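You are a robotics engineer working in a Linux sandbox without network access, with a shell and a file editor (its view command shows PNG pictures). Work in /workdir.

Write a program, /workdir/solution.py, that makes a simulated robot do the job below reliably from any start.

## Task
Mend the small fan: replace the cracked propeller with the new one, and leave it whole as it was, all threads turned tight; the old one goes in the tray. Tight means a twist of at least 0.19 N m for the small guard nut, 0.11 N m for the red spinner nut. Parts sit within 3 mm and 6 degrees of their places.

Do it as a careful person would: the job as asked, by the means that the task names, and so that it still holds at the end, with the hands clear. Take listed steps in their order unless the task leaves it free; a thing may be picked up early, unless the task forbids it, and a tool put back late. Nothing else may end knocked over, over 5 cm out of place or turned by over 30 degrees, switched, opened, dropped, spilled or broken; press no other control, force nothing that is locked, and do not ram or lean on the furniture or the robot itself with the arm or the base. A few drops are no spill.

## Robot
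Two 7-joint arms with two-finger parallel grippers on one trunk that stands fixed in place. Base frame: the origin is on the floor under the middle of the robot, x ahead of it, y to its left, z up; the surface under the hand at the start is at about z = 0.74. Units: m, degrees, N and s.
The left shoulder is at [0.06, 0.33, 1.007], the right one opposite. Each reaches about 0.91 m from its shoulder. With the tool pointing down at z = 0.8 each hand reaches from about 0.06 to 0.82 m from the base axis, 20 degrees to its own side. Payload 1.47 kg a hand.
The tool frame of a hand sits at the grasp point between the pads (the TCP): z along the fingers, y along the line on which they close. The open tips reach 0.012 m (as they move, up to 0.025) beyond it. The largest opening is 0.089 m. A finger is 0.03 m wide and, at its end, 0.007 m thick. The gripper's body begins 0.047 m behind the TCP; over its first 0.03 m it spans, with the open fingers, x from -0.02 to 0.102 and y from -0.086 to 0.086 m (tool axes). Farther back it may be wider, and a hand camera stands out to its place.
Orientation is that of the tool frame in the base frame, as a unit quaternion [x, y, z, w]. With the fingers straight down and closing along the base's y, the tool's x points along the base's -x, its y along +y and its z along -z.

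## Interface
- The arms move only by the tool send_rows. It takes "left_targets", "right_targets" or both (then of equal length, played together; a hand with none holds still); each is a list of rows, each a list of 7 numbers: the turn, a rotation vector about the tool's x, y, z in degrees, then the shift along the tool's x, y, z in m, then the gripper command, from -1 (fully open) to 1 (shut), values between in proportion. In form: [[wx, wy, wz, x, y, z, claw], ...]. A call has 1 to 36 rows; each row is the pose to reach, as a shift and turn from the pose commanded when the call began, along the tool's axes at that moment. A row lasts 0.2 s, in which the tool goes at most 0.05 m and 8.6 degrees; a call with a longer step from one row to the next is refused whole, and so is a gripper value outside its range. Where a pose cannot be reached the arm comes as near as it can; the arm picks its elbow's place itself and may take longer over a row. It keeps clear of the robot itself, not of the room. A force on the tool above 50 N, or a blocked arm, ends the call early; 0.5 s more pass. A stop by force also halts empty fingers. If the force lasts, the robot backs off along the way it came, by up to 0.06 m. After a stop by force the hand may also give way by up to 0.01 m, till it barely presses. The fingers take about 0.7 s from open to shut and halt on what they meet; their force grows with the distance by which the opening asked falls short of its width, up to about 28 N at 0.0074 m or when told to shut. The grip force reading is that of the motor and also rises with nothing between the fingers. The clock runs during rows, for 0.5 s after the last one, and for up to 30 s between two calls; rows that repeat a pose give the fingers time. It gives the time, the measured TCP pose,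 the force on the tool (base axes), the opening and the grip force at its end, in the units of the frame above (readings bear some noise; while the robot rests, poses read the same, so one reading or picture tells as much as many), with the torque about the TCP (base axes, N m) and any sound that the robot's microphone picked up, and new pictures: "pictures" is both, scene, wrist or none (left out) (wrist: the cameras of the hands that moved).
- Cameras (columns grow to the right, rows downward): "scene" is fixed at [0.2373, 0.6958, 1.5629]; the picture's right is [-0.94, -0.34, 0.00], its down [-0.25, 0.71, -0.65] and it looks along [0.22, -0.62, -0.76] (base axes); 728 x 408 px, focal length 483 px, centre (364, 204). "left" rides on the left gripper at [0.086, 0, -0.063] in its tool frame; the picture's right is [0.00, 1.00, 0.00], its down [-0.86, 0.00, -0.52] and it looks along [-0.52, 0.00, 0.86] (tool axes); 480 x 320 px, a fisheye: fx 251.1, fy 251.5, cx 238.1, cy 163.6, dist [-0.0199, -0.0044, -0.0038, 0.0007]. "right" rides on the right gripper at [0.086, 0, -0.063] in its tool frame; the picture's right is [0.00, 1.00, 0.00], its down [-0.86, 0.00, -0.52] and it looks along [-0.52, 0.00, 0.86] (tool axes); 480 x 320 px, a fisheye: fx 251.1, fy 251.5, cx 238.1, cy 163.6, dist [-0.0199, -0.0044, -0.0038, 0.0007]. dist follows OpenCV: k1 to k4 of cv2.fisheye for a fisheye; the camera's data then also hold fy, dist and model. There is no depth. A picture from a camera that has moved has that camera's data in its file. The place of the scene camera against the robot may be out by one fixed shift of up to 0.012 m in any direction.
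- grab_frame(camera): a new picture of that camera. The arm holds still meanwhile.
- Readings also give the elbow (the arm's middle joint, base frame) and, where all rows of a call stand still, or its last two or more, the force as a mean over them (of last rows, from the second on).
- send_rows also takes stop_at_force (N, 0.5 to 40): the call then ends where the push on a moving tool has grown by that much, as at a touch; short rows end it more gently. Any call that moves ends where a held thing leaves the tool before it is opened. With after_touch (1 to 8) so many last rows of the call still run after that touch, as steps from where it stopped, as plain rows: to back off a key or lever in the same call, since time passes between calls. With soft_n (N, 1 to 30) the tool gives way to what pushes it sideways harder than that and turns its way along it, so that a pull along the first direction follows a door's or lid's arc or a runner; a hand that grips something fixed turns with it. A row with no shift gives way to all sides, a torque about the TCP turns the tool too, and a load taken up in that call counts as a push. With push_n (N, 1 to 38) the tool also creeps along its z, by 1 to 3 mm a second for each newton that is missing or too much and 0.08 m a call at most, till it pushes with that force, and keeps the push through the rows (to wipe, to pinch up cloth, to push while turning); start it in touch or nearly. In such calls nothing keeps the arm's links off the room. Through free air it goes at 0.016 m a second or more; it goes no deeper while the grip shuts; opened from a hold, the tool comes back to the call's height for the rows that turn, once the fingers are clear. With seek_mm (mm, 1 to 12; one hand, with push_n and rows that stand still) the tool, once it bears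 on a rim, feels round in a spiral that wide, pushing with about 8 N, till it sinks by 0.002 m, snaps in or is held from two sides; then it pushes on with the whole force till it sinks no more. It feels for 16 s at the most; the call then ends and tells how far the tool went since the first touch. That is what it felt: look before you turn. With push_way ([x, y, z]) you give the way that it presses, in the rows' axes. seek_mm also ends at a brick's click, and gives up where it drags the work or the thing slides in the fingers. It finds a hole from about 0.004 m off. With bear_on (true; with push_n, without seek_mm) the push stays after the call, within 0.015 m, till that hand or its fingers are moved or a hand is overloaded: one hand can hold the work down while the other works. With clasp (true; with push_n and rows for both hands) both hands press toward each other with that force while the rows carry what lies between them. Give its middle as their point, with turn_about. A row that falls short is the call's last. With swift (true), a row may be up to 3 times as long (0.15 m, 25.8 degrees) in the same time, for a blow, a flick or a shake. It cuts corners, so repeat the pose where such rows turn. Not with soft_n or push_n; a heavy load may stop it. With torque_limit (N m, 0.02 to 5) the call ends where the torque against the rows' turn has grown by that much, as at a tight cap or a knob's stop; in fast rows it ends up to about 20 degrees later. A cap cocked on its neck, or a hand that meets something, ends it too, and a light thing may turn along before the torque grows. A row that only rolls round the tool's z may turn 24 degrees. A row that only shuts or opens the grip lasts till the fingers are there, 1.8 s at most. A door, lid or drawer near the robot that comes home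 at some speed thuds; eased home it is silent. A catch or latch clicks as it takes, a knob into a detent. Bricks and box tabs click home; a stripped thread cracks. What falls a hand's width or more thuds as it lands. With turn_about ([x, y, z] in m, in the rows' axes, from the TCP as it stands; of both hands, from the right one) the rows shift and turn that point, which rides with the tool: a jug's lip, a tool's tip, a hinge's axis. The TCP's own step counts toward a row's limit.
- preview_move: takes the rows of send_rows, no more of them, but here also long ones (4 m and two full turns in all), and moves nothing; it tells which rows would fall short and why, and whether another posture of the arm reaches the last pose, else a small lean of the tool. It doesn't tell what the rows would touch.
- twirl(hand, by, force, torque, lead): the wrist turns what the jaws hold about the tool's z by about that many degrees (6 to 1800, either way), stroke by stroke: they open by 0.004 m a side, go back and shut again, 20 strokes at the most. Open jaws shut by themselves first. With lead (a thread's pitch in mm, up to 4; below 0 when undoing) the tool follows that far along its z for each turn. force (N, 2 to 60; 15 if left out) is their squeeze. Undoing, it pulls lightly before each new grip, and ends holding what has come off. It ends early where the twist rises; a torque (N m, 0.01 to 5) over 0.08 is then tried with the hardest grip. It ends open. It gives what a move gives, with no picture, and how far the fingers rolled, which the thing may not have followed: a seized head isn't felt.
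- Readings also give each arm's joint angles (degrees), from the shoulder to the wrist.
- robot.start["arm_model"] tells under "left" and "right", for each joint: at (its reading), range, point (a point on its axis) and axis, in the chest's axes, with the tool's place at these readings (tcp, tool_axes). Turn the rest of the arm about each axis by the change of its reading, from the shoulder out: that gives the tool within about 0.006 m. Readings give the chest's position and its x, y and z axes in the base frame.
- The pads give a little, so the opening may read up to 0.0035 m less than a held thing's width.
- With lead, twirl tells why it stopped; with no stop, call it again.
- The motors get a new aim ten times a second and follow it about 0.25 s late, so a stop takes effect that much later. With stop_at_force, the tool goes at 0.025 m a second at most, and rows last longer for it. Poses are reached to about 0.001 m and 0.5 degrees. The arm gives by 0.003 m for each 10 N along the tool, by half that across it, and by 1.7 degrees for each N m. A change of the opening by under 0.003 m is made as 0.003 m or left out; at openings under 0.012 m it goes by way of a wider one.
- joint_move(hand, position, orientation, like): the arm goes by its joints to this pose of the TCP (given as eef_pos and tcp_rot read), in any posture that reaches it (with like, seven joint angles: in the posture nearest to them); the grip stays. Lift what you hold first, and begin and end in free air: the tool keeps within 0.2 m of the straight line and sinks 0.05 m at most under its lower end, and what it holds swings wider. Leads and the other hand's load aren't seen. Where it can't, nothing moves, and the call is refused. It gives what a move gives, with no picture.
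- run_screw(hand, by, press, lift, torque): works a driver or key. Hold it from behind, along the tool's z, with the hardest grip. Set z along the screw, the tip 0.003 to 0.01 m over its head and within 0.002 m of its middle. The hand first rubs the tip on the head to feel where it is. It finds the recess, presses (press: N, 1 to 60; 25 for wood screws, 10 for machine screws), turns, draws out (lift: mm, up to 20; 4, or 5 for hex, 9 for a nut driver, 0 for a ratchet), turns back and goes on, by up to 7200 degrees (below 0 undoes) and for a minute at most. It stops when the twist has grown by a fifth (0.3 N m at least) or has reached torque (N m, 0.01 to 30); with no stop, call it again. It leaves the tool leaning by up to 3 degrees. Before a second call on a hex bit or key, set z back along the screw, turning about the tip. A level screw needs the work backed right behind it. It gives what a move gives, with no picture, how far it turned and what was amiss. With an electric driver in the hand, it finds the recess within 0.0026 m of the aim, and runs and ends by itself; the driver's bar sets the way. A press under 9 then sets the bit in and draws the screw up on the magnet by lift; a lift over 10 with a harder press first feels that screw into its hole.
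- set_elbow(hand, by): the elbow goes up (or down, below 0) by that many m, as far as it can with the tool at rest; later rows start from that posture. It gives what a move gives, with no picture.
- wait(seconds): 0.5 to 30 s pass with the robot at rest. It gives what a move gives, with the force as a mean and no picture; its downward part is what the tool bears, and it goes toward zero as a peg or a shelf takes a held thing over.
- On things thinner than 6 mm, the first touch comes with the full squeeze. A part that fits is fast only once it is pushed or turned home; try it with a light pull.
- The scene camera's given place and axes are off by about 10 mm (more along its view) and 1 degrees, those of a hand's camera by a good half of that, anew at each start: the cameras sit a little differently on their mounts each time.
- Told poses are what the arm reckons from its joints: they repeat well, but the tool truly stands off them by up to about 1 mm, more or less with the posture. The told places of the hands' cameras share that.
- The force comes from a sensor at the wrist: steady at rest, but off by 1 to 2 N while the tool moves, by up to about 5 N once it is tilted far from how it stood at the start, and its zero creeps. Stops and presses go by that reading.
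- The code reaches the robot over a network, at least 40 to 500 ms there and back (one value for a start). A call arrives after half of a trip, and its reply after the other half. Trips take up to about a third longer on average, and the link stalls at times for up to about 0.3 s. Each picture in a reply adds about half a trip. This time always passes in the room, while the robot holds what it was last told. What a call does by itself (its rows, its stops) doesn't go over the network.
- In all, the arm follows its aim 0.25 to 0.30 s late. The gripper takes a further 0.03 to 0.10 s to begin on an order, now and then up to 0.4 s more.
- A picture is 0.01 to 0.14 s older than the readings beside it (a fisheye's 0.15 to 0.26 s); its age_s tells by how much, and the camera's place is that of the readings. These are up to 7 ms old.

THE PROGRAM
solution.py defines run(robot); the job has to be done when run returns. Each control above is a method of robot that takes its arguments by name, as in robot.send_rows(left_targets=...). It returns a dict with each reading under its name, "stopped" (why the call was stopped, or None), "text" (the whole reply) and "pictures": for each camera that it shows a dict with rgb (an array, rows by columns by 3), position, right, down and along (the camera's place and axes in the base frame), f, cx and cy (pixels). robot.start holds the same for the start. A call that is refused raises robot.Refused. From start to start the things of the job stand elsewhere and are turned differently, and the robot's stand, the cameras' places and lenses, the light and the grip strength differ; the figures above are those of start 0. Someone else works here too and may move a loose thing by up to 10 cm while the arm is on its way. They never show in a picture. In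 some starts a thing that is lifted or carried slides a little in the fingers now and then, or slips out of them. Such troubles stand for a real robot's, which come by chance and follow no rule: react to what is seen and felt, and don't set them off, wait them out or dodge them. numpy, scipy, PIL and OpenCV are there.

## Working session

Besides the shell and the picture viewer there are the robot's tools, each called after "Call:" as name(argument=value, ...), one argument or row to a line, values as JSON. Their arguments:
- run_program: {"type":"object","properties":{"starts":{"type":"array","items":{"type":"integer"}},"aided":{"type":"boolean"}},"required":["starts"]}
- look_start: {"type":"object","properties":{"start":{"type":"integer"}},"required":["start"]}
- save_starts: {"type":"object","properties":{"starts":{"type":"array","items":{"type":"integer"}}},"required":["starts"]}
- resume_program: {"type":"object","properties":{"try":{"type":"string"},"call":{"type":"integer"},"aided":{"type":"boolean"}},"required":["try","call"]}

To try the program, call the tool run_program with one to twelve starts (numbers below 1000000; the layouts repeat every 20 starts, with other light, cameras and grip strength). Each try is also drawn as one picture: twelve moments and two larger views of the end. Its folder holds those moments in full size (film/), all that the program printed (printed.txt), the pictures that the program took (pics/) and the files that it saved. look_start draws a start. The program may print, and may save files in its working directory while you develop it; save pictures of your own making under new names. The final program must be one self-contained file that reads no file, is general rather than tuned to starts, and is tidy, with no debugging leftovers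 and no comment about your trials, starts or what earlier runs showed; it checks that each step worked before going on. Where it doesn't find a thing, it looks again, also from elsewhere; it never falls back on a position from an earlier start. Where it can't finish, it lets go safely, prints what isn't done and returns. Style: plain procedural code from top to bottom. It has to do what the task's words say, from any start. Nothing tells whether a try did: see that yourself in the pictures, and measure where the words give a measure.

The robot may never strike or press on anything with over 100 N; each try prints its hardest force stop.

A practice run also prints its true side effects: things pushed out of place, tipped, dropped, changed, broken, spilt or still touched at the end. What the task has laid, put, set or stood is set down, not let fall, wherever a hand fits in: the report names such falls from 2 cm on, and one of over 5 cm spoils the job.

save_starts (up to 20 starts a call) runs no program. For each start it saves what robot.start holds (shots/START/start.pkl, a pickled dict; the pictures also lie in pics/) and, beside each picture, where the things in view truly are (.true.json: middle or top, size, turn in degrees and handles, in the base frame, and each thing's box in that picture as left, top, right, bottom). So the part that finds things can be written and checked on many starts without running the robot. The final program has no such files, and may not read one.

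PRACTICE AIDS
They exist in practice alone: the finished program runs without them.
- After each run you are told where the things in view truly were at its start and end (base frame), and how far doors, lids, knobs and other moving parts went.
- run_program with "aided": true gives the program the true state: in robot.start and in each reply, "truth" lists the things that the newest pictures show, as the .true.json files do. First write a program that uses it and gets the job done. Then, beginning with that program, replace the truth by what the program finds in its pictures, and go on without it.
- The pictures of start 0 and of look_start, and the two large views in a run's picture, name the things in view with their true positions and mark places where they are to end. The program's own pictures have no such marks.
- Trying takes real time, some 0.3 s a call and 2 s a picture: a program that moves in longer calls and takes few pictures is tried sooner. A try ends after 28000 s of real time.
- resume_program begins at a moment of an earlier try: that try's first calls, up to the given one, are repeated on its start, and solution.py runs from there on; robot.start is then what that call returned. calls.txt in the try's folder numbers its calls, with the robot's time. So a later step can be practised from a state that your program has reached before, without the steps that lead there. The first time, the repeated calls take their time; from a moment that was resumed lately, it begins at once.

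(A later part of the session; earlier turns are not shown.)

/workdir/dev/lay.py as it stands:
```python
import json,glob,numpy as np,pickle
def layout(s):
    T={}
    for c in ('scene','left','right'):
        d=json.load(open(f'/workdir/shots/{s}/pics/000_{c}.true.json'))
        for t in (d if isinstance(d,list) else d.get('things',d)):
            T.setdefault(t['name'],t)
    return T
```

```bash
mkdir -p /workdir/src && cd /workdir && cat > src/10_base.py <<'E'
"""Mend the small fan: swap the cracked propeller for the new one and leave it whole and tight.

Everything is located with the two wrist cameras. Heights are found and checked by touch.
Lengths are in m, angles in degrees; the heights of parts are counted from the table top.
"""
import cv2
import numpy as np
from scipy.ndimage import map_coordinates
from scipy.optimize import least_squares
from scipy.spatial.transform import Rotation

LEFT, RIGHT = 'left', 'right'
SIDE = {LEFT: 1, RIGHT: -1}
SHOULDER = {LEFT: np.array([0.06, 0.33, 1.007]), RIGHT: np.array([0.06, -0.33, 1.007])}
FULL_OPENING = 0.089
TIP = 0.0256                # from the TCP to the tips of the nearly shut fingers
MOST_SPAN = 0.636           # from the shoulder to the wrist, the arm nearly straight
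NOMINAL_TABLE = 0.74
CLEAR = 0.25                # height at which the TCP passes over the fan

# The fan's parts.
BADGE_RADIUS, BADGE_TOP = 0.014, 0.190      # green disc on the front guard's boss
GUARD_RADIUS, GUARD_FOOT = 0.120, 0.130
PIN_CIRCLE, TAB_TOP, LUG_TOP = 0.127, 0.1345, 0.138
PIN_RADIUS, PIN_HEAD, PIN_SHANK = 0.0075, 0.014, 0.012
HOLE_RADIUS, HOLE_PITCH, BLOCK_TOP = 0.0033, 0.032, 0.016
SPINNER_RADIUS, SPINNER_HEIGHT, SPINNER_FOOT = 0.015, 0.018, 0.151
HUB_RADIUS, HUB_HEIGHT, HUB_FOOT = 0.0212, 0.034, 0.117
BORE_RADIUS, BLADE_RADIUS, SHAFT_TOP = 0.0036, 0.102, 0.162
GUARD_NUT_RADIUS, GUARD_NUT_TOP = 0.025, 0.109

state = {}


class Trouble(Exception):
    """A step did not work."""


class Slipped(Trouble):
    """The held thing is no longer between the fingers."""


# ---------------------------------------------------------------- geometry

def unit(angle):
    angle = np.radians(angle)
    return np.stack([np.cos(angle), np.sin(angle), np.zeros_like(angle)], -1)


def up(height):
    return np.array([0.0, 0.0, height])


def level(point, z):
    return np.array([point[0], point[1], z])


def apart(a, b):
    return np.linalg.norm((np.asarray(a) - b)[..., :2], axis=-1)


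def bearing(vector):
    return np.degrees(np.arctan2(vector[..., 1], vector[..., 0]))


def wrap(angle, period=360):
    return (angle + period / 2) % period - period / 2


def spin(angle):
    return Rotation.from_euler('z', angle, degrees=True)


def down(facing, lean=0):
    """Fingers down, the camera on the side `facing`; with lean the fingers point to that side."""
    return spin(facing + 180) * Rotation.from_quat([0, 1, 0, 0]) * Rotation.from_euler('y', lean, degrees=True)


def facing_of(rotation):
    return bearing(rotation.apply([0, 1, 0])) + 90


def outward(hand, point):
    return bearing(point - SHOULDER[hand])


def winding(hand, point, facing):
    """How far the wrist is wound from its stop, 0 to 360, with the camera on the side `facing`."""
    return (SIDE[hand] * (facing - outward(hand, point)) + 180) % 360


def facing_at(hand, point, wound):
    return outward(hand, point) + SIDE[hand] * (wound - 180)


def span(hand, point, rotation):
    along = rotation.apply([0, 0, 1])
    reach = point - 0.247 * along - SHOULDER[hand]
    across = reach - along * (reach @ along)
    return np.linalg.norm(reach - 0.076 * across / np.linalg.norm(across))


def within_reach(hand, point, rotation):
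    """The rotation, tipped away from the shoulder as far as the arm's length asks for."""
    axis = unit(outward(hand, point) - 90)
    for tip in range(45):
        tipped = Rotation.from_rotvec(axis * tip, degrees=True) * rotation
        if span(hand, point, tipped) <= MOST_SPAN:
            break
    return tipped


# ---------------------------------------------------------------- motion

def reading(hand, name):
    return np.array(state['now'][f'{hand}_{name}'], float)


def place(hand):
    return reading(hand, 'eef_pos')


def attitude(hand):
    return Rotation.from_quat(reading(hand, 'tcp_rot'))


def take_reply(reply):
    state['now'] = reply
    if 'left the tool' in reply['text']:
        raise Slipped('the held thing slipped out')
    return reply


def send(hand, rows, **options):
    """Play rows of turn and shift with the present gripper order; True if a guard ended them."""
    claw = 1 - 2 * state['opening'][hand] / FULL_OPENING
    rows = [[*map(float, row), claw] for row in rows]
    stopped = take_reply(state['robot'].send_rows(**{f'{hand}_targets': rows}, **options))['stopped']
    guarded = 'stop_at_force' in options or 'torque_limit' in options
    if stopped and not (guarded and 'asked' in stopped):
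        raise Trouble(stopped)
    return bool(stopped)


def follow(hand, poses, **options):
    for first in range(0, len(poses), 20):
        here, back = place(hand), attitude(hand).inv()
        rows = [[*(back * rotation).as_rotvec(degrees=True), *back.apply(point - here)]
                for point, rotation in poses[first:first + 20]]
        if send(hand, rows, **options):
            return True
    return False


def wound_now(hand):
    wound = winding(hand, place(hand), facing_of(attitude(hand)))
    return wound + 360 * round((reading(hand, 'joint angles')[6] + 175 - wound) / 360)


def move(hand, *points, rotation=None, step=0.04, hold=0):
    """Go through the points; the tool turns on the longest leg, the way round that the wrist allows."""
    start, first = place(hand), attitude(hand)
    last = first if rotation is None else rotation
    facing = facing_of(first)
    turn = wrap(facing_of(last) - facing)
    if rotation is not None:
        wound = winding(hand, points[-1], facing_of(last))
        turn += SIDE[hand] * 360 * round((wound - wound_now(hand) - SIDE[hand] * turn) / 360)
    tilt = (first.inv() * spin(-turn) * last).as_rotvec(degrees=True)
    legs = list(zip([start, *points], points))
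    turning = int(np.argmax([apart(a, b) for a, b in legs]))
    poses = []
    for number, (a, b) in enumerate(legs):
        swing = np.hypot(turn, np.linalg.norm(tilt)) if number == turning else 0
        swing += max(0, max(span(hand, a, first), span(hand, b, last)) - MOST_SPAN) * 400
        count = int(np.ceil(max(1, np.linalg.norm(b - a) / step, swing / 7.5)))
        for part in np.arange(1, count + 1) / count:
            done = np.clip(number - turning + part, 0, 1)
            point = a + (b - a) * part
            turned = spin(turn * done) * first * Rotation.from_rotvec(tilt * done, degrees=True)
            poses.append((point, within_reach(hand, point, turned)))
    follow(hand, poses + poses[-1:] * hold)


def travel(hand, point, rotation, height=CLEAR, step=0.04, hold=1):
    """Go to the point by way of the given height over the table."""
    here = place(hand)
    z = state['table'] + height
    points = [level(end, z) for end in (here, point) if end[2] < z - 0.002] if apart(here, point) > 0.01 else []
    move(hand, *points, point, rotation=rotation, step=step, hold=hold)


def settle(hand, point, rotation):
    """Go to a nearby pose and correct what is left over."""
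    for _ in range(4):
        move(hand, point, rotation=rotation, hold=1)
        if apart(place(hand), point) < 0.00035:
            break


def shift(hand, by, step=0.01, hold=0, **options):
    """Move in a straight line without turning; True if a guard ended the move."""
    count = int(np.ceil(np.linalg.norm(by) / step)) or 1
    line = attitude(hand).inv().apply(by) / count
    for first in range(0, count, 30):
        rows = [[0, 0, 0, *(line * (row + 1))] for row in range(min(30, count - first))]
        if send(hand, rows + rows[-1:] * hold, **options):
            return True
    return False


def touch(hand, lowest, force=3.0, step=0.002):
    """Lower the TCP to `lowest` at most; True if it met something on the way."""
    return shift(hand, up(lowest - place(hand)[2]), step, stop_at_force=force)


def set_fingers(hand, opening):
    state['opening'][hand] = opening
    send(hand, [[0] * 6])
    return float(reading(hand, 'opening'))


def rest(hand):
    """Take the hand aside, out of the other one's way."""
    aside = np.array([0.30, SIDE[hand] * 0.53, state['table'] + 0.35])
    if apart(place(hand), aside) > 0.03:
        travel(hand, aside, down(facing_at(hand, aside, np.clip(wound_now(hand), 40, 320))), step=0.048, hold=0)


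def work_with(hand):
    rest(RIGHT if hand == LEFT else LEFT)
    return hand


E
cat > src/20_vision.py <<'E'
# ---------------------------------------------------------------- pictures

def look(hand):
    """A new picture from the hand's camera, with the colour measures that tell the parts apart."""
    return prepare(hand, state['robot'].grab_frame(camera=hand)['pictures'][hand])


def prepare(hand, picture):
    red, green, blue = cv2.GaussianBlur(picture['rgb'].astype(np.float32), (0, 0), 0.7).transpose(2, 0, 1)
    left, _, right = np.linalg.svd(np.array([picture['right'], picture['down'], picture['along']], float).T)
    total = red + green + blue + 20
    return dict(picture, hand=hand, axes=left @ right,
                green=3 * (green - red) / total, red=3 * (red - green) / total, warm=3 * (red - blue) / total,
                dark=-np.log(total))


def camera(picture, mount=None):
    mount = state['mount'][picture['hand']] if mount is None else mount
    return (picture['position'] + picture['axes'] @ mount[:3],
            picture['axes'] @ Rotation.from_rotvec(mount[3:]).as_matrix())


def project(picture, points, mount=None):
    eye, axes = camera(picture, mount)
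    seen = (points - eye) @ axes
    aside = np.hypot(seen[..., 0], seen[..., 1]) + 1e-12
    angle = np.arctan2(aside, seen[..., 2])
    bent = angle * np.polyval([*picture['dist'][::-1], 1], np.minimum(angle, 1.2) ** 2) / aside
    return np.stack([picture['cx'] + picture['f'] * seen[..., 0] * bent,
                     picture['cy'] + picture['fy'] * seen[..., 1] * bent], -1)


def sample(picture, measure, points, last_row=320):
    """The picture's measure where it shows these points; NaN outside the picture."""
    column, row = np.moveaxis(project(picture, points), -1, 0)
    values = map_coordinates(picture[measure], [row, column], order=1, cval=np.nan)
    inside = (np.hypot(column - picture['cx'], row - picture['cy']) < 250) & (row < last_row)
    return np.where(inside, values, np.nan)


def grid(middle, half, pitch):
    steps = np.arange(-half, half + pitch / 2, pitch)
    x, y = np.meshgrid(steps, steps, indexing='ij')
    return middle + np.stack([x, y, np.zeros_like(x)], -1)


def outline(picture, top, radius, height, count):
    """Points on the silhouette of an upright cylinder, relative to its top, and their outward directions."""
    normals = unit(np.arange(count) * 360 / count)
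    near = normals @ (camera(picture)[0] - top) > radius
    return radius * normals - np.outer(near, up(height)), normals


def contrast(picture, measure, tops, radius, height=0.0, band=0.002):
    """For each possible top of a cylinder: by how much the measure falls across nearly all of its silhouette."""
    rim, normals = outline(picture, tops.reshape(-1, 3).mean(0), radius, height, 16)
    points = tops[..., None, :] + rim
    fall = sample(picture, measure, points - band * normals) - sample(picture, measure, points + band * normals)
    return np.sort(np.nan_to_num(fall, nan=-1.0), -1)[..., 2:10].mean(-1)


def fit_round(picture, measure, top, radius, height=0.0, reach=0.002):
    """Fit a cylinder's silhouette to the nearest edges: its top, its radius and the share of edges that agree."""
    steps = np.linspace(-reach, reach, 33)
    for _ in range(3):
        rim, normals = outline(picture, top, radius, height, 48)
        profiles = sample(picture, measure, top + rim[:, None] + normals[:, None] * steps[:, None])
        falls = np.nan_to_num(-np.gradient(profiles, axis=1))
        strongest = falls.max(1, keepdims=True)
        weights = np.clip(falls - 0.6 * strongest, 0, None) + 1e-12
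        weights *= np.abs(steps - steps[falls.argmax(1), None]) < 0.5 * reach
        edges = weights @ steps / weights.sum(1)
        design = np.column_stack([normals[:, :2], np.ones(len(normals))])
        trust = np.clip(strongest[:, 0] / (np.median(strongest) + 1e-9), 0, 1)
        misses = np.zeros(len(normals))
        for _ in range(6):
            weight = trust / np.sqrt(1 + (misses / 0.0003) ** 2) ** 2
            change = np.linalg.lstsq(design * weight[:, None], edges * weight, rcond=None)[0]
            misses = design @ change - edges
        top = top + level(change, 0)
        radius += np.clip(change[2], -0.3 * radius, 0.3 * radius)
    return top, radius, np.mean((np.abs(misses) < 0.0006) & (trust > 0.3))


def find_round(picture, measure, guess, half, radius, height=0.0, least=0.1):
    """The top of a round thing within `half` of the guess, or None."""
    band = min(0.0025, 0.6 * radius)
    tops = grid(guess, half, max(0.6 * band, half / 70))
    scores = contrast(picture, measure, tops, radius, height, band)
    best = np.unravel_index(scores.argmax(), scores.shape)
    if scores[best] < least:
        return None
    top, fitted, agreeing = fit_round(picture, measure, tops[best], radius, height, band)
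    if agreeing < 0.45 or abs(fitted - radius) > 0.0008 + 0.15 * radius:
        return None
    return top


def view_from(hand, point, rotation, offset):
    """Take a picture with the point at this offset in the tool's frame."""
    travel(hand, point - rotation.apply(offset), rotation, hold=2)
    return look(hand)


E
cat > src/90_dev.py <<'E'


# ======================= dev wrapper =======================
import pickle, sys, builtins, traceback, time as _time
_real_run = globals().get('experiment', None) or run
_LOG = open('log.txt', 'w')
def log(*a):
    _LOG.write(' '.join(str(np.round(x, 4).tolist()) if isinstance(x, (np.ndarray, float, np.floating)) else str(x) for x in a) + '\n'); _LOG.flush()
def print(*a):
    log('PRINT t=%s' % state.get('now', {}).get('time'), *a)
    if not str(a[0]).startswith('done:'): builtins.print(*a)
def _stack():
    out = []; f = sys._getframe(2)
    while f and f.f_code.co_name not in ('run', 'experiment'):
        if f.f_code.co_name not in ('send', 'follow', 'call', '<listcomp>'): out.append(f.f_code.co_name)
        f = f.f_back
    return '/'.join(out[::-1])
class _Proxy:
    def __init__(s, r): s.r = r; s.start = r.start; s.Refused = r.Refused; s.n = 0; s.k = 0
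    def __getattr__(s, name):
        def call(**k):
            s.k += 1
            r = getattr(s.r, name)(**k)
            where = _stack()
            if name == 'grab_frame':
                cam = k['camera']; s.n += 1
                pic = dict(r['pictures'][cam])
                pickle.dump(dict(pic=pic, hand=cam, truth=r.get('truth'), where=where, mount=state.get('mount'), fan=state.get('fan'),
                                 r={a: b for a, b in state.get('now', {}).items() if a not in ('pictures', 'truth', 'arm_model')}), open('p%03d.pkl' % s.n, 'wb'))
                state['truth'] = r.get('truth')
                log('#%d pic p%03d %s %s' % (s.k, s.n, cam, where))
                return r
            h = k.get('hand') or ('left' if 'left_targets' in k else 'right' if 'right_targets' in k else state.get('last_hand', 'left'))
            state['last_hand'] = h
            extra = [l.replace("the force on the tool changed by as much as was asked; the commanded pose now lies on the row's line, as far along as the tool got", 'TOUCH')[:170] for l in r['text'].split('\n') if not l.startswith(('time', 'left_', 'right_', 'chest', 'left joints', 'right joints', 'stops so far'))]
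            q = Rotation.from_quat(r[h + '_tcp_rot']); z = q.apply([0, 0, 1])
            log('#%d t%.1f %s %s %s' % (s.k, r['time'], h[0].upper(), where, '' if name == 'send_rows' else name), 'p', np.array(r[h + '_eef_pos']), 'fac %.1f tilt %.1f' % (wrap(facing_of(q)), np.degrees(np.arccos(min(1, -z[2])))), 'F', r[h + '_wrist_force'], 'Tz', r[h + '_torque'][2], 'w', r[h + '_opening'], 'J7 %d' % r[h + '_joint angles'][6], extra or '')
            return r
        return call
def run(robot):
    try:
        _real_run(_Proxy(robot))
    except Exception as e:
        log(traceback.format_exc()); builtins.print('CRASH', repr(e)[:200])
E
cat > dev/build.sh <<'E'
#!/bin/bash
# build.sh final | dev [experiment]
cd /workdir
if [ "$1" = final ]; then cat src/[1-8]*.py > solution.py
else cat src/[1-8]*.py ${2:+dev/$2.py} src/90_dev.py > solution.py; fi
python -m py_compile solution.py && wc -l solution.py
E
chmod +x dev/build.sh
cat > src/30_find.py <<'E'
# ---------------------------------------------------------------- finding things

def find_fan(hand):
    """The green badge on the front guard, roughly."""
    z = state['table'] + BADGE_TOP
    for x, y, wound in ((0.42, -0.10, 40), (0.45, 0.05, 45), (0.50, -0.15, 120), (0.35, -0.25, 30)):
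        spot = np.array([x, y, z + 0.19])
        travel(hand, spot, down(facing_at(hand, spot, wound)), hold=2)
        picture = look(hand)
        tops = grid(np.array([0.52, -0.02, z]), 0.25, 0.003)
        scores = contrast(picture, 'green', tops, BADGE_RADIUS, band=0.004)
        for _ in range(3):
            top = tops[np.unravel_index(scores.argmax(), scores.shape)]
            if scores.max() < 0.08:
                break
            scores[apart(tops, top) < 0.03] = -1
            closer = view_from(hand, top, down(facing_at(hand, top, 60)), [0.02, 0, 0.09])
            top = find_round(closer, 'green', top, 0.025, BADGE_RADIUS)
            if top is not None:
                return top
    raise Trouble('the fan was not found')


def calibrate(hand, badge):
    """Work out how the hand's camera really sits, from views of the badge and one touch on it."""
    views = []

    def adjust(height=None):
        def misses(x):
            errors = [project(picture, x[6:], x[:6]) - pixel for picture, pixel in views]
            felt = (x[8] - badge[2]) / 0.02 if height is None else (x[8] - height) / 0.0001
            return np.r_[np.ravel(errors) / 0.4, x[:3] / 0.005, x[3:6] / 0.01, felt]
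        fit = least_squares(misses, np.r_[state['mount'][hand], badge], loss='soft_l1', f_scale=2, x_scale=0.001)
        state['mount'][hand] = fit.x[:6]
        return fit.x[6:], np.median(np.abs(fit.fun[:2 * len(views)])) * 0.4

    for wound, lean, offset in ((60, 0, [0, 0, 0.05]), (60, 0, [0.065, 0.06, 0.05]), (120, 0, [0.06, -0.06, 0.05]),
                                (180, 0, [0, 0, 0.05]), (180, 20, [0.06, 0, 0.12]), (240, 0, [0.06, 0.06, 0.05]),
                                (300, 0, [0.06, -0.06, 0.05]), (300, 0, [0, 0, 0.05])):
        rotation = down(facing_at(hand, badge, wound), lean)
        move(hand, badge - rotation.apply(offset), rotation=rotation, hold=2)
        picture = look(hand)
        top = find_round(picture, 'green', badge, 0.02, BADGE_RADIUS)
        if top is not None:
            views.append((picture, project(picture, top)))
    if len(views) < 5:
        raise Trouble(f'the {hand} camera does not see the fan well enough')
    badge, _ = adjust()
    set_fingers(hand, 0)
    settle(hand, badge + up(TIP + 0.015), down(facing_at(hand, badge, 300)))
    if not touch(hand, badge[2] + TIP - 0.015):
        raise Trouble('the front guard was not felt where it was seen')
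    height = place(hand)[2] - TIP
    shift(hand, up(0.04), 0.02)
    badge, _ = adjust(height)
    for number, (picture, pixel) in enumerate(views):
        top = find_round(picture, 'green', badge, 0.004, BADGE_RADIUS)
        if top is not None:
            views[number] = picture, project(picture, top)
    badge, error = adjust(height)
    if error > 1.5:
        raise Trouble(f'the views of the {hand} camera do not agree')
    state['fan'][hand] = badge - up(BADGE_TOP)
    state['table'] = badge[2] - BADGE_TOP
    return badge


E
cat > src/80_run.py <<'E'
def begin(robot):
    state.clear()
    state.update(robot=robot, now=robot.start, table=NOMINAL_TABLE, fan={},
                 opening={LEFT: FULL_OPENING, RIGHT: FULL_OPENING}, mount={LEFT: np.zeros(6), RIGHT: np.zeros(6)})


def run(robot):
    begin(robot)
E
cat > dev/x1.py <<'E'

def experiment(robot):
    begin(robot)
    work_with(RIGHT)
    badge = find_fan(RIGHT); log('badge', badge)
    badge = calibrate(RIGHT, badge); log('CAL right', badge, state['mount'][RIGHT][:3] * 1000, np.degrees(state['mount'][RIGHT][3:]))
    C = state['fan'][RIGHT]
    set_fingers(RIGHT, FULL_OPENING)
    for off, fac in (([0.0, -0.12, 0.36], 90), ([-0.12, -0.27, 0.34], 180), ([0.10, -0.30, 0.34], 0)):
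        travel(RIGHT, C + off, down(fac), hold=2); look(RIGHT)
    work_with(LEFT)
    travel(LEFT, badge + up(0.06), down(facing_at(LEFT, badge, 60)))
    badge = calibrate(LEFT, badge); log('CAL left', badge, state['mount'][LEFT][:3] * 1000, np.degrees(state['mount'][LEFT][3:]))
    set_fingers(LEFT, FULL_OPENING)
    for off, fac in (([-0.03, 0.42, 0.38], 90), ([0.03, 0.38, 0.40], 0), ([-0.03, 0.38, 0.38], -90)):
        travel(LEFT, C + off, down(fac), hold=2); look(LEFT)
E
dev/build.sh dev x1
cat > dev/off.py <<'E'
import sys,pickle,glob,os,numpy as np,cv2
ns={}
exec(''.join(open(f).read() for f in sorted(glob.glob('/workdir/src/[1-8]*.py'))),ns)
globals().update({k:v for k,v in ns.items() if not k.startswith('__')})
state.update(mount={'left':np.zeros(6),'right':np.zeros(6)},table=.74,fan={})
def load(f,mount=True):
    d=pickle.load(open(f,'rb')); p=prepare(d['hand'],d['pic']); p['d']=d
    if mount and d.get('mount'): state['mount']=dict(d['mount']); state['fan']=d['fan']
    return p
def ortho(p,c,half,res):
    uv=project(p,grid(np.array(c,float),half,res)[::-1,::-1]).astype(np.float32)
    return cv2.remap(p['rgb'],uv[...,0],uv[...,1],cv2.INTER_CUBIC)[...,::-1].copy()
def tile(ims,n,out):
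    H=max(i.shape[0] for i in ims);W=max(i.shape[1] for i in ims)
    ims=[cv2.copyMakeBorder(i,0,H-i.shape[0]+2,0,W-i.shape[1]+2,0) for i in ims]
    while len(ims)%n: ims.append(ims[0]*0)
    cv2.imwrite(out,np.vstack([np.hstack(ims[i:i+n]) for i in range(0,len(ims),n)]))
E
python - <<'E'
import sys; sys.path.insert(0,'dev')
from off import *
from lay import layout
import time
for s in range(20):
    st=pickle.load(open(f'shots/{s}/start.pkl','rb')); g=np.array(layout(s)['small front guard']['centre'])-[.01,0,0]
    p=prepare('right',st['pictures']['right']); t=time.time()
    tops=grid(np.array([.52,-.02,.93]),.25,.003); sc=contrast(p,'green',tops,.014,band=.004); o=[]
    for _ in range(2):
        top=tops[np.unravel_index(sc.argmax(),sc.shape)]; o.append((round(float(sc.max()),2),round(float(apart(top,g)),3))); sc[apart(tops,top)<.03]=-1
    print(s,o,round(time.time()-t,2))
E
```

```text
473 solution.py
0 [(0.29, 0.197), (0.29, 0.01)] 0.12
1 [(0.27, 0.111), (0.24, 0.008)] 0.08
2 [(0.28, 0.17), (0.27, 0.192)] 0.07
3 [(0.27, 0.01), (0.26, 0.183)] 0.08
4 [(0.26, 0.187), (0.21, 0.214)] 0.07
5 [(0.25, 0.173), (0.24, 0.003)] 0.07
6 [(0.31, 0.171), (0.3, 0.002)] 0.08
7 [(0.24, 0.237), (0.22, 0.271)] 0.08
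8 [(0.27, 0.184), (0.24, 0.22)] 0.07
9 [(0.29, 0.007), (0.26, 0.266)] 0.07
10 [(0.3, 0.011), (0.26, 0.146)] 0.07
11 [(0.24, 0.005), (0.23, 0.166)] 0.07
12 [(0.28, 0.203), (0.24, 0.228)] 0.08
13 [(0.27, 0.269), (0.25, 0.008)] 0.07
14 [(0.31, 0.128), (0.3, 0.008)] 0.07
15 [(0.39, 0.136), (0.36, 0.098)] 0.07
16 [(0.27, 0.116), (0.26, 0.006)] 0.08
17 [(0.4, 0.133), (0.25, 0.167)] 0.07
18 [(0.28, 0.008), (0.25, 0.195)] 0.07
19 [(0.28, 0.004), (0.24, 0.237)] 0.07
```

```bash
cd /workdir; python - <<'E'
import sys; sys.path.insert(0,'dev')
from off import *
from lay import layout
for s in range(20):
  st=pickle.load(open(f'shots/{s}/start.pkl','rb')); T=layout(s); g=np.array(T['small front guard']['centre'])-[.01,0,0]
  o=[]
  for h in ('left','right'):
    p=prepare(h,st['pictures'][h])
    tops=grid(level(g,.93),.02,.002); sc=contrast(p,'green',tops,.014,band=.004); top=tops[np.unravel_index(sc.argmax(),sc.shape)]
    ring=top+.018*unit(np.arange(0,360,30.))
    pr=np.array(T['new propeller']['centre'])+.05*unit(T['new propeller']['yaw'])
    tb=level(g+[-.17,0,0],.74)
    f=lambda m,x: round(float(np.nanmedian(sample(p,m,np.atleast_2d(x)))),2)
    o.append((f('green',top),f('green',ring),f('warm',ring),round(f('dark',top)-f('dark',ring),2),'prop',f('green',pr),'wood',f('green',tb),f('warm',tb)))
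  print(s,*o)
E
```

```text
0 (0.31, -0.03, 0.13, 0.37, 'prop', 0.77, 'wood', -0.23, 0.49) (0.36, 0.01, 0.05, 0.33, 'prop', 0.88, 'wood', -0.16, 0.4)
1 (0.3, -0.01, 0.1, 0.34, 'prop', 0.44, 'wood', -0.21, 0.5) (0.28, -0.03, 0.11, 0.24, 'prop', 0.04, 'wood', -0.24, 0.54)
2 (0.29, -0.07, 0.23, 0.12, 'prop', 0.69, 'wood', -0.24, 0.52) (0.3, -0.04, 0.16, 0.25, 'prop', 0.8, 'wood', -0.19, 0.46)
3 (0.3, -0.07, 0.2, 0.27, 'prop', 0.78, 'wood', -0.26, 0.55) (0.29, -0.03, 0.14, 0.25, 'prop', 0.84, 'wood', -0.24, 0.52)
4 (0.3, -0.01, 0.06, 0.26, 'prop', 0.77, 'wood', -0.2, 0.46) (0.28, -0.01, 0.05, 0.2, 'prop', 0.71, 'wood', -0.2, 0.44)
5 (0.31, -0.02, 0.14, 0.32, 'prop', 0.61, 'wood', -0.22, 0.51) (0.26, -0.08, 0.2, 0.29, 'prop', 0.76, 'wood', -0.27, 0.56)
6 (0.31, -0.04, 0.15, 0.28, 'prop', 0.75, 'wood', -0.25, 0.55) (0.3, -0.05, 0.17, 0.32, 'prop', 0.78, 'wood', -0.26, 0.58)
7 (0.32, -0.02, 0.12, 0.37, 'prop', 0.73, 'wood', -0.22, 0.51) (0.29, -0.04, 0.15, 0.32, 'prop', 0.7, 'wood', -0.22, 0.51)
8 (0.18, -0.1, 0.26, 0.34, 'prop', 0.74, 'wood', -0.25, 0.55) (0.23, -0.08, 0.22, 0.29, 'prop', 0.7, 'wood', -0.26, 0.55)
9 (0.32, -0.04, 0.14, 0.34, 'prop', 0.79, 'wood', -0.22, 0.49) (0.29, -0.05, 0.14, 0.23, 'prop', 0.78, 'wood', -0.24, 0.48)
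10 (0.3, -0.06, 0.23, 0.34, 'prop', 0.8, 'wood', -0.25, 0.58) (0.28, -0.06, 0.2, 0.33, 'prop', 0.71, 'wood', -0.24, 0.56)
11 (0.29, -0.05, 0.2, 0.32, 'prop', 0.43, 'wood', -0.21, 0.52) (0.23, -0.1, 0.25, 0.29, 'prop', 0.68, 'wood', -0.26, 0.55)
12 (0.23, -0.07, 0.16, 0.24, 'prop', 0.69, 'wood', -0.25, 0.51) (0.25, -0.05, 0.13, 0.24, 'prop', 0.79, 'wood', -0.23, 0.48)
13 (0.29, -0.04, 0.19, 0.32, 'prop', 0.77, 'wood', -0.27, 0.59) (0.29, -0.05, 0.18, 0.27, 'prop', 0.7, 'wood', -0.26, 0.55)
14 (0.32, -0.02, 0.11, 0.35, 'prop', 0.77, 'wood', -0.19, 0.45) (0.27, -0.07, 0.17, 0.37, 'prop', 0.77, 'wood', -0.26, 0.52)
15 (0.17, -0.13, 0.33, -0.01, 'prop', 0.69, 'wood', -0.29, 0.6) (-0.11, -0.16, 0.32, -0.04, 'prop', 0.09, 'wood', -0.25, 0.55)
16 (0.31, -0.01, 0.08, 0.35, 'prop', 0.66, 'wood', -0.2, 0.47) (0.3, -0.0, 0.06, 0.29, 'prop', 0.35, 'wood', -0.18, 0.46)
17 (0.25, -0.03, 0.13, 0.29, 'prop', 0.77, 'wood', -0.27, 0.57) (0.23, -0.07, 0.17, 0.16, 'prop', 0.79, 'wood', -0.27, 0.58)
18 (0.28, -0.06, 0.17, 0.31, 'prop', 0.49, 'wood', -0.28, 0.59) (0.25, -0.05, 0.16, 0.33, 'prop', 0.42, 'wood', -0.29, 0.59)
19 (0.28, -0.08, 0.2, 0.23, 'prop', 0.07, 'wood', -0.32, 0.62) (0.29, -0.05, 0.15, 0.25, 'prop', 0.77, 'wood', -0.26, 0.54)
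```

```bash
cd /workdir; python - <<'E'
import re
s=open('src/30_find.py').read()
s=s.replace('''def find_fan(hand):''','''def badge_scores(picture, tops):
    """How much each place looks like the badge: a pale green disc in a white ring."""
    ring = tops[..., None, :] + (BADGE_RADIUS + 0.004) * unit(np.arange(0, 360, 30))
    white = (np.abs(sample(picture, 'green', ring)) < 0.17) & (sample(picture, 'warm', ring) < 0.4)
    return contrast(picture, 'green', tops, BADGE_RADIUS, band=0.004).clip(0) * white.mean(-1) ** 2


def find_fan(hand):''').replace("scores = contrast(picture, 'green', tops, BADGE_RADIUS, band=0.004)\n        for","scores = badge_scores(picture, tops)\n        for")
open('src/30_find.py','w').write(s)
E
python - <<'E'
import sys; sys.path.insert(0,'dev')
from off import *
from lay import layout
for s in range(20):
    st=pickle.load(open(f'shots/{s}/start.pkl','rb')); g=np.array(layout(s)['small front guard']['centre'])-[.01,0,0]
    p=prepare('right',st['pictures']['right'])
    tops=grid(np.array([.52,-.02,.93]),.25,.003); sc=badge_scores(p,tops); o=[]
    for _ in range(2):
        top=tops[np.unravel_index(sc.argmax(),sc.shape)]; o.append((round(float(sc.max()),2),round(float(apart(top,g)),3))); sc[apart(tops,top)<.03]=-1
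    print(s,o,end='; ')
E
dev/build.sh dev x1
```

```text
0 [(0.29, 0.01), (0.11, 0.174)]; 1 [(0.24, 0.008), (0.13, 0.13)]; 2 [(0.25, 0.009), (0.15, 0.122)]; 3 [(0.27, 0.01), (0.12, 0.092)]; 4 [(0.19, 0.009), (0.12, 0.104)]; 5 [(0.24, 0.003), (0.15, 0.09)]; 6 [(0.3, 0.002), (0.1, 0.294)]; 7 [(0.21, 0.003), (0.09, 0.107)]; 8 [(0.24, 0.009), (0.11, 0.274)]; 9 [(0.29, 0.007), (0.12, 0.1)]; 10 [(0.3, 0.011), (0.16, 0.079)]; 11 [(0.24, 0.005), (0.12, 0.147)]; 12 [(0.22, 0.009), (0.11, 0.302)]; 13 [(0.25, 0.008), (0.15, 0.102)]; 14 [(0.3, 0.008), (0.15, 0.074)]; 15 [(0.09, 0.056), (0.08, 0.086)]; 16 [(0.26, 0.006), (0.15, 0.088)]; 17 [(0.24, 0.002), (0.1, 0.123)]; 18 [(0.28, 0.008), (0.13, 0.109)]; 19 [(0.28, 0.004), (0.13, 0.096)]; 480 solution.py
```

Call:
run_program(
  starts=[27],
  aided=true,
)

```text
start 27: the program ran to its end; ended at 5 s after 4 calls; force stops 0; side effects: none; picture: runs/011_start27/film.png
truly, at the start (base frame, m): new propeller middle [0.532, 0.327, 0.757], turned -2.0 degrees; small front guard middle [0.615, 0.03, 0.9], turned -90.0 degrees; small rear guard middle [0.615, 0.03, 0.855], turned -90.0 degrees; red spinner nut middle [0.605, 0.03, 0.9], turned -90.0 degrees; black guard pin middle [0.732, 0.03, 0.876], turned -90.0 degrees; black guard pin middle [0.541, 0.14, 0.876], turned -90.0 degrees; black guard pin middle [0.542, -0.08, 0.876], turned -90.0 degrees; cracked propeller middle [0.605, 0.02, 0.874], turned -90.0 degrees; guard scrap top [0.666, -0.316, 0.744], turned -116.0 degrees
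truly, at the end (base frame, m): new propeller middle [0.532, 0.327, 0.757], turned -2.0 degrees; small front guard middle [0.615, 0.03, 0.9], turned -90.0 degrees; small rear guard middle [0.615, 0.03, 0.855], turned -90.0 degrees; small guard nut middle [0.605, 0.03, 0.842], turned -90.0 degrees; red spinner nut middle [0.605, 0.03, 0.9], turned -90.0 degrees; black guard pin middle [0.732, 0.03, 0.876], turned -90.0 degrees; black guard pin middle [0.541, 0.14, 0.876], turned -90.0 degrees; black guard pin middle [0.542, -0.08, 0.876], turned -90.0 degrees; cracked propeller middle [0.605, 0.02, 0.874], turned -90.0 degrees; guard scrap top [0.666, -0.316, 0.744], turned -116.0 degrees; rubber cord bush middle [0.535, 0.72, 0.755], turned -90.0 degrees
CRASH Refused('row 12 steps farther than a row can; nothing moved')
```

```bash
cd /workdir; cat runs/011_start27/log.txt | cut -c1-200; cat runs/011_start27/calls.txt | cut -c1-200
```

```text
#1 t2.8 L work_with/rest/travel/move  p [0.2995, 0.5305, 1.0898] fac -100.1 tilt 0.2 F [0.1, 0.2, -0.2] Tz 0.0 w 0.0887 J7 -108 
#2 t4.5 R find_fan/travel/move  p [0.4197, -0.1003, 1.1195] fac 172.5 tilt 0.3 F [0.1, 0.1, -0.1] Tz 0.0 w 0.0887 J7 -138 
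#3 pic p001 right find_fan/look
Traceback (most recent call last):
  File "solution.py", line 478, in run
    _real_run(_Proxy(robot))
    ~~~~~~~~~^^^^^^^^^^^^^^^
  File "solution.py", line 425, in experiment
    badge = find_fan(RIGHT); log('badge', badge)
  File "solution.py", line 362, in find_fan
    closer = view_from(hand, top, down(facing_at(hand, top, 60)), [0.02, 0, 0.09])
  File "solution.py", line 335, in view_from
    travel(hand, point - rotation.apply(offset), rotation, hold=2)
    ~~~~~~^^^^^^^^^^^^^^^^^^^^^^^^^^^^^^^^^^^^^^^^^^^^^^^^^^^^^^^^
  File "solution.py", line 190, in travel
    move(hand, *points, point, rotation=rotation, step=step, hold=hold)
    ~~~~^^^^^^^^^^^^^^^^^^^^^^^^^^^^^^^^^^^^^^^^^^^^^^^^^^^^^^^^^^^^^^^
  File "solution.py", line 182, in move
    follow(hand, poses + poses[-1:] * hold)
    ~~~~~~^^^^^^^^^^^^^^^^^^^^^^^^^^^^^^^^^
  File "solution.py", line 150, in follow
    if send(hand, rows, **options):
       ~~~~^^^^^^^^^^^^^^^^^^^^^^^
  File "solution.py", line 138, in send
    stopped = take_reply(state['robot'].send_rows(**{f'{hand}_targets': rows}, **options))['stopped']
                         ~~~~~~~~~~~~~~~~~~~~~~~~^^^^^^^^^^^^^^^^^^^^^^^^^^^^^^^^^^^^^^^^
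  File "solution.py", line 459, in call
    r = getattr(s.r, name)(**k)
Refused: row 12 steps farther than a row can; nothing moved

1 2.8 s send_rows
2 4.5 s send_rows
3 4.6 s grab_frame
```

```bash
cd /workdir; python - <<'E'
s=open('src/10_base.py').read()
a=s.index('def follow('); b=s.index('def wound_now')
s=s[:a]+'''def follow(hand, poses):
    """Play poses given in the base frame, with further rows put in where the tool turns too fast."""
    steps = [(place(hand), attitude(hand))]
    for point, rotation in poses:
        start, first = steps[-1]
        turn = (first.inv() * rotation).as_rotvec()
        count = int(np.degrees(np.linalg.norm(turn)) / 7.9) + 1
        steps += [(start + (point - start) * part, first * Rotation.from_rotvec(turn * part))
                  for part in np.arange(1, count + 1) / count]
    for first in range(1, len(steps), 22):
        here, back = place(hand), attitude(hand).inv()
        send(hand, [[*(back * rotation).as_rotvec(degrees=True), *back.apply(point - here)]
                    for point, rotation in steps[first:first + 22]])


'''+s[b:]
s=s.replace("        swing += max(0, max(span(hand, a, first), span(hand, b, last)) - MOST_SPAN) * 400\n","")
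open('src/10_base.py','w').write(s)
E
dev/build.sh dev x1
```

```text
484 solution.py
```

Call:
run_program(
  starts=[27],
  aided=true,
)

```text
start 27: the program ran to its end; ended at 108 s after 70 calls; force stops 0; side effects: none; picture: runs/012_start27/film.png
truly, at the start (base frame, m): new propeller middle [0.532, 0.327, 0.757], turned -2.0 degrees; small front guard middle [0.615, 0.03, 0.9], turned -90.0 degrees; small rear guard middle [0.615, 0.03, 0.855], turned -90.0 degrees; red spinner nut middle [0.605, 0.03, 0.9], turned -90.0 degrees; black guard pin middle [0.732, 0.03, 0.876], turned -90.0 degrees; black guard pin middle [0.541, 0.14, 0.876], turned -90.0 degrees; black guard pin middle [0.542, -0.08, 0.876], turned -90.0 degrees; cracked propeller middle [0.605, 0.02, 0.874], turned -90.0 degrees; guard scrap top [0.666, -0.316, 0.744], turned -116.0 degrees
truly, at the end (base frame, m): new propeller middle [0.532, 0.327, 0.757], turned -2.0 degrees; small front guard middle [0.615, 0.03, 0.9], turned -90.0 degrees; small rear guard middle [0.615, 0.03, 0.855], turned -90.0 degrees; red spinner nut middle [0.605, 0.03, 0.9], turned -90.0 degrees; black guard pin middle [0.732, 0.03, 0.876], turned -90.0 degrees; black guard pin middle [0.541, 0.14, 0.876], turned -90.0 degrees; black guard pin middle [0.542, -0.08, 0.876], turned -90.0 degrees; cracked propeller middle [0.605, 0.02, 0.874], turned -90.0 degrees; guard scrap top [0.666, -0.316, 0.744], turned -116.0 degrees; yellow cross screwdriver middle [0.669, 0.725, 0.848], turned 83.0 degrees
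```

```bash
cd /workdir; cat runs/012_start27/log.txt | cut -c1-190
```

```text
#1 t2.8 L work_with/rest/travel/move  p [0.2998, 0.5302, 1.0902] fac -100.1 tilt 0.3 F [-0.3, 0.0, 0.3] Tz 0.01 w 0.0887 J7 -108 
#2 t4.5 R find_fan/travel/move  p [0.4199, -0.0996, 1.1198] fac 172.5 tilt 0.3 F [0.1, 0.1, -0.1] Tz 0.0 w 0.0887 J7 -138 
#3 pic p001 right find_fan/look
#4 t8.5 R find_fan/view_from/travel/move  p [0.7658, 0.1541, 1.0244] fac 164.7 tilt 43.1 F [-1.7, -0.2, 2.3] Tz -0.06 w 0.0887 J7 -124 ['right hand out of reach, approached as far as the arm
#5 pic p002 right find_fan/view_from/look
#6 t11.8 R find_fan/travel/move  p [0.45, 0.05, 1.1193] fac 179.2 tilt 0.2 F [0.2, 0.0, -0.1] Tz -0.01 w 0.0887 J7 -135 
#7 pic p003 right find_fan/look
#8 t14.2 R find_fan/view_from/travel/move  p [0.6181, 0.0153, 1.0198] fac 153.2 tilt 0.1 F [-0.1, 0.0, -0.1] Tz 0.01 w 0.0887 J7 -123 
#9 pic p004 right find_fan/view_from/look
badge [0.6003, 0.0269, 0.93]
#10 t15.8 R calibrate/move  p [0.5998, 0.0267, 0.9805] fac 153.3 tilt 0.1 F [0.0, -0.1, 0.0] Tz 0.0 w 0.0887 J7 -122 
#11 pic p005 right calibrate/look
#12 t17.7 R calibrate/move  p [0.6322, -0.056, 0.9793] fac 153.5 tilt 0.3 F [0.0, 0.2, 0.0] Tz 0.0 w 0.0887 J7 -130 
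#13 pic p006 right calibrate/look
#14 t20.8 R calibrate/move  p [0.6639, -0.0291, 0.9806] fac 93.6 tilt 1.1 F [-0.2, 0.0, 0.1] Tz 0.01 w 0.0887 J7 -72 
#15 pic p007 right calibrate/look
#16 t23.8 R calibrate/move  p [0.6005, 0.0268, 0.98] fac 33.4 tilt 0.1 F [0.0, 0.0, 0.0] Tz 0.0 w 0.0887 J7 -8 
#17 pic p008 right calibrate/look
#18 t25.6 R calibrate/move  p [0.5185, -0.0269, 1.0224] fac 33.4 tilt 20.0 F [-0.4, 0.1, 1.0] Tz 0.0 w 0.0887 J7 0 
#19 pic p009 right calibrate/look
#20 t28.7 R calibrate/move  p [0.5736, 0.1082, 0.9794] fac -26.2 tilt 1.1 F [-0.2, 0.0, 0.3] Tz 0.0 w 0.0887 J7 58 
#21 pic p010 right calibrate/look
#22 t31.8 R calibrate/move  p [0.5368, 0.0826, 0.9802] fac -87.0 tilt 0.3 F [-0.2, 0.0, -0.2] Tz 0.0 w 0.0887 J7 114 
#23 pic p011 right calibrate/look
#24 t33.6 R calibrate/move  p [0.6001, 0.0269, 0.9803] fac -86.5 tilt 0.3 F [0.0, 0.2, 0.1] Tz 0.01 w 0.0887 J7 107 
#25 pic p012 right calibrate/look
#26 t35.3 R calibrate/set_fingers  p [0.6, 0.0269, 0.9803] fac -86.5 tilt 0.3 F [0.0, 0.3, 0.0] Tz 0.01 w 0.0 J7 107 
#27 t36.4 R calibrate/settle/move  p [0.6053, 0.0301, 0.9699] fac -86.5 tilt 0.3 F [0.2, 0.0, 0.1] Tz 0.0 w 0.0 J7 107 
#28 t37.4 R calibrate/settle/move  p [0.6051, 0.03, 0.9709] fac -86.5 tilt 0.3 F [0.0, 0.2, 0.0] Tz 0.0 w 0.0 J7 106 
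#29 t40.2 R calibrate/touch/shift  p [0.605, 0.0303, 0.9547] fac -86.5 tilt 0.3 F [0.0, 0.4, 0.7] Tz 0.0 w 0.0 J7 106 ['stopped in row 11 (right hand): TOUCH']
#30 t41.3 R calibrate/shift  p [0.6041, 0.03, 0.9947] fac -86.5 tilt 0.2 F [-0.1, 0.3, -0.2] Tz 0.01 w 0.0 J7 107 
CAL right [0.6049, 0.03, 0.9291] [4.7159, -0.4852, 3.0416] [-0.7119, 0.0001, 0.0648]
#31 t42.8 R set_fingers  p [0.6043, 0.0298, 0.9948] fac -86.5 tilt 0.2 F [0.0, 0.0, 0.0] Tz 0.0 w 0.0887 J7 107 
#32 t47.9 R travel/move  p [0.606, -0.0796, 1.0902] fac 75.2 tilt 0.2 F [-0.2, 0.3, 0.1] Tz 0.01 w 0.0887 J7 -55 
#33 t49.3 R travel/move  p [0.6048, -0.09, 1.0996] fac 90.2 tilt 0.4 F [0.1, 0.3, 0.0] Tz 0.0 w 0.0887 J7 -69 
#34 pic p013 right look
#35 t53.0 R travel/move  p [0.4845, -0.24, 1.078] fac -179.9 tilt 0.4 F [0.1, 0.2, 0.0] Tz 0.0 w 0.0887 J7 -166 
#36 pic p014 right look
#37 t58.2 R travel/move  p [0.6785, -0.267, 1.0785] fac 21.6 tilt 0.5 F [0.1, 0.4, 0.2] Tz -0.01 w 0.0887 J7 -22 
#38 t59.9 R travel/move  p [0.7052, -0.2704, 1.079] fac 0.0 tilt 5.1 F [0.0, 0.1, 0.3] Tz 0.0 w 0.0887 J7 -2 
#39 pic p015 right look
#40 t63.1 R work_with/rest/travel/move  p [0.2991, -0.529, 1.0901] fac -45.3 tilt 0.3 F [0.2, 0.2, 0.2] Tz 0.0 w 0.0887 J7 33 
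#41 t67.0 L travel/move  p [0.6048, 0.0304, 0.988] fac -148.9 tilt 0.4 F [0.1, 0.1, 0.1] Tz 0.0 w 0.0887 J7 -127 
#42 t68.2 L calibrate/move  p [0.6051, 0.03, 0.979] fac -148.8 tilt 0.3 F [0.0, 0.2, 0.2] Tz 0.0 w 0.0887 J7 -127 
#43 pic p016 left calibrate/look
#44 t70.1 L calibrate/move  p [0.6918, 0.0124, 0.9804] fac -149.0 tilt 8.1 F [0.1, 0.0, 0.3] Tz 0.0 w 0.0887 J7 -129 
#45 pic p017 left calibrate/look
#46 t73.1 L calibrate/move  p [0.5435, 0.0886, 0.9779] fac -89.0 tilt 0.2 F [0.2, 0.2, 0.3] Tz 0.0 w 0.0887 J7 -70 
#47 pic p018 left calibrate/look
#48 t76.2 L calibrate/move  p [0.605, 0.0303, 0.9793] fac -28.8 tilt 0.2 F [0.0, 0.1, 0.1] Tz 0.01 w 0.0887 J7 -14 
#49 pic p019 left calibrate/look
#50 t78.0 L calibrate/move  p [0.5192, 0.077, 1.0212] fac -28.8 tilt 20.2 F [0.2, 0.4, 0.1] Tz -0.02 w 0.0887 J7 9 
#51 pic p020 left calibrate/look
#52 t81.1 L calibrate/move  p [0.523, 0.0492, 0.9792] fac 31.2 tilt 0.4 F [0.1, 0.3, 0.1] Tz 0.01 w 0.0887 J7 48 
#53 pic p021 left calibrate/look
#54 t84.3 L calibrate/move  p [0.6661, -0.028, 0.9798] fac 91.5 tilt 7.1 F [0.1, 0.2, 0.4] Tz 0.0 w 0.0887 J7 107 
#55 pic p022 left calibrate/look
#56 t86.2 L calibrate/move  p [0.6045, 0.0306, 0.9793] fac 91.1 tilt 0.3 F [0.2, 0.1, 0.2] Tz 0.0 w 0.0887 J7 101 
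#57 pic p023 left calibrate/look
#58 t87.9 L calibrate/set_fingers  p [0.6046, 0.0304, 0.9791] fac 91.1 tilt 0.3 F [0.2, 0.0, 0.3] Tz 0.0 w 0.0 J7 101 
#59 t89.0 L calibrate/settle/move  p [0.6036, 0.0301, 0.9722] fac 91.1 tilt 0.3 F [-0.2, 0.1, 0.1] Tz 0.0 w 0.0 J7 100 
#60 t90.0 L calibrate/settle/move  p [0.6045, 0.0304, 0.9716] fac 91.1 tilt 0.5 F [0.0, 0.2, 0.3] Tz 0.01 w 0.0 J7 100 
#61 t91.1 L calibrate/settle/move  p [0.6037, 0.0304, 0.9727] fac 91.2 tilt 0.3 F [0.0, -0.1, 0.1] Tz 0.0 w 0.0 J7 100 
#62 t94.2 L calibrate/touch/shift  p [0.6042, 0.03, 0.9545] fac 91.2 tilt 0.3 F [0.0, 0.2, 0.8] Tz 0.01 w 0.0 J7 100 ['stopped in row 12 (left hand): TOUCH']
#63 t95.2 L calibrate/shift  p [0.6034, 0.0303, 0.9947] fac 91.2 tilt 0.3 F [-0.2, 0.1, 0.1] Tz 0.0 w 0.0 J7 101 
CAL left [0.604, 0.0303, 0.9289] [1.3299, -3.4976, -5.4726] [0.003, 0.318, -0.0075]
#64 t96.7 L set_fingers  p [0.6034, 0.0301, 0.9949] fac 91.2 tilt 0.3 F [-0.1, 0.2, 0.2] Tz 0.0 w 0.0887 J7 101 
#65 t100.0 L travel/move  p [0.5758, 0.4502, 1.1175] fac 89.8 tilt 0.1 F [0.1, 0.2, 0.2] Tz 0.0 w 0.0887 J7 62 
#66 pic p024 left look
#67 t103.7 L travel/move  p [0.635, 0.4105, 1.1397] fac 0.1 tilt 0.2 F [-0.1, 0.1, 0.2] Tz 0.0 w 0.0887 J7 -18 
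#68 pic p025 left look
#69 t107.5 L travel/move  p [0.5748, 0.4098, 1.1189] fac -90.0 tilt 0.2 F [-0.1, 0.1, 0.2] Tz 0.01 w 0.0887 J7 -103 
#70 pic p026 left look
```

```bash
cd /workdir; cat > dev/x2.py <<'E'

def experiment(robot):
    begin(robot)
    h = LEFT
    move(h, np.array([0.55, 0.30, 0.95]), rotation=down(90), hold=3)
    robot.wait(seconds=2); send(h, [[0] * 6] * 3)
    p0, R0 = place(h), attitude(h); cmd = np.zeros(3)
    def rep(tag):
        builtins.print(tag, (R0.inv().apply(place(h) - p0) * 1000 - cmd * 1000).round(1), (R0.inv() * attitude(h)).as_rotvec(degrees=True).round(1))
    for d, n, hold in (([0.01, 0, 0], 1, 1), ([0.001, 0, 0], 1, 1), ([-0.001, 0, 0], 1, 1), ([0, 0.001, 0], 1, 1), ([0, 0, 0.02], 10, 0), ([0, 0, -0.003], 1, 0), ([0, 0, 0.003], 3, 0), ([0.0005, 0, 0], 1, 0), ([0.0005, 0, 0], 1, 0), ([-0.04, 0, -0.03], 2, 1), ([0, 0.04, 0], 2, 1)):
        d = np.array(d); cmd += d
        rows = [[0, 0, 0, *(d * (i + 1) / n)] for i in range(n)]
        send(h, rows + rows[-1:] * hold); rep(str(d))
        send(h, [[0] * 6] * 2); rep('    still')
        state['now'] = robot.wait(seconds=1.5); rep('    wait')
E
dev/build.sh dev x2
```

```text
483 solution.py
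```

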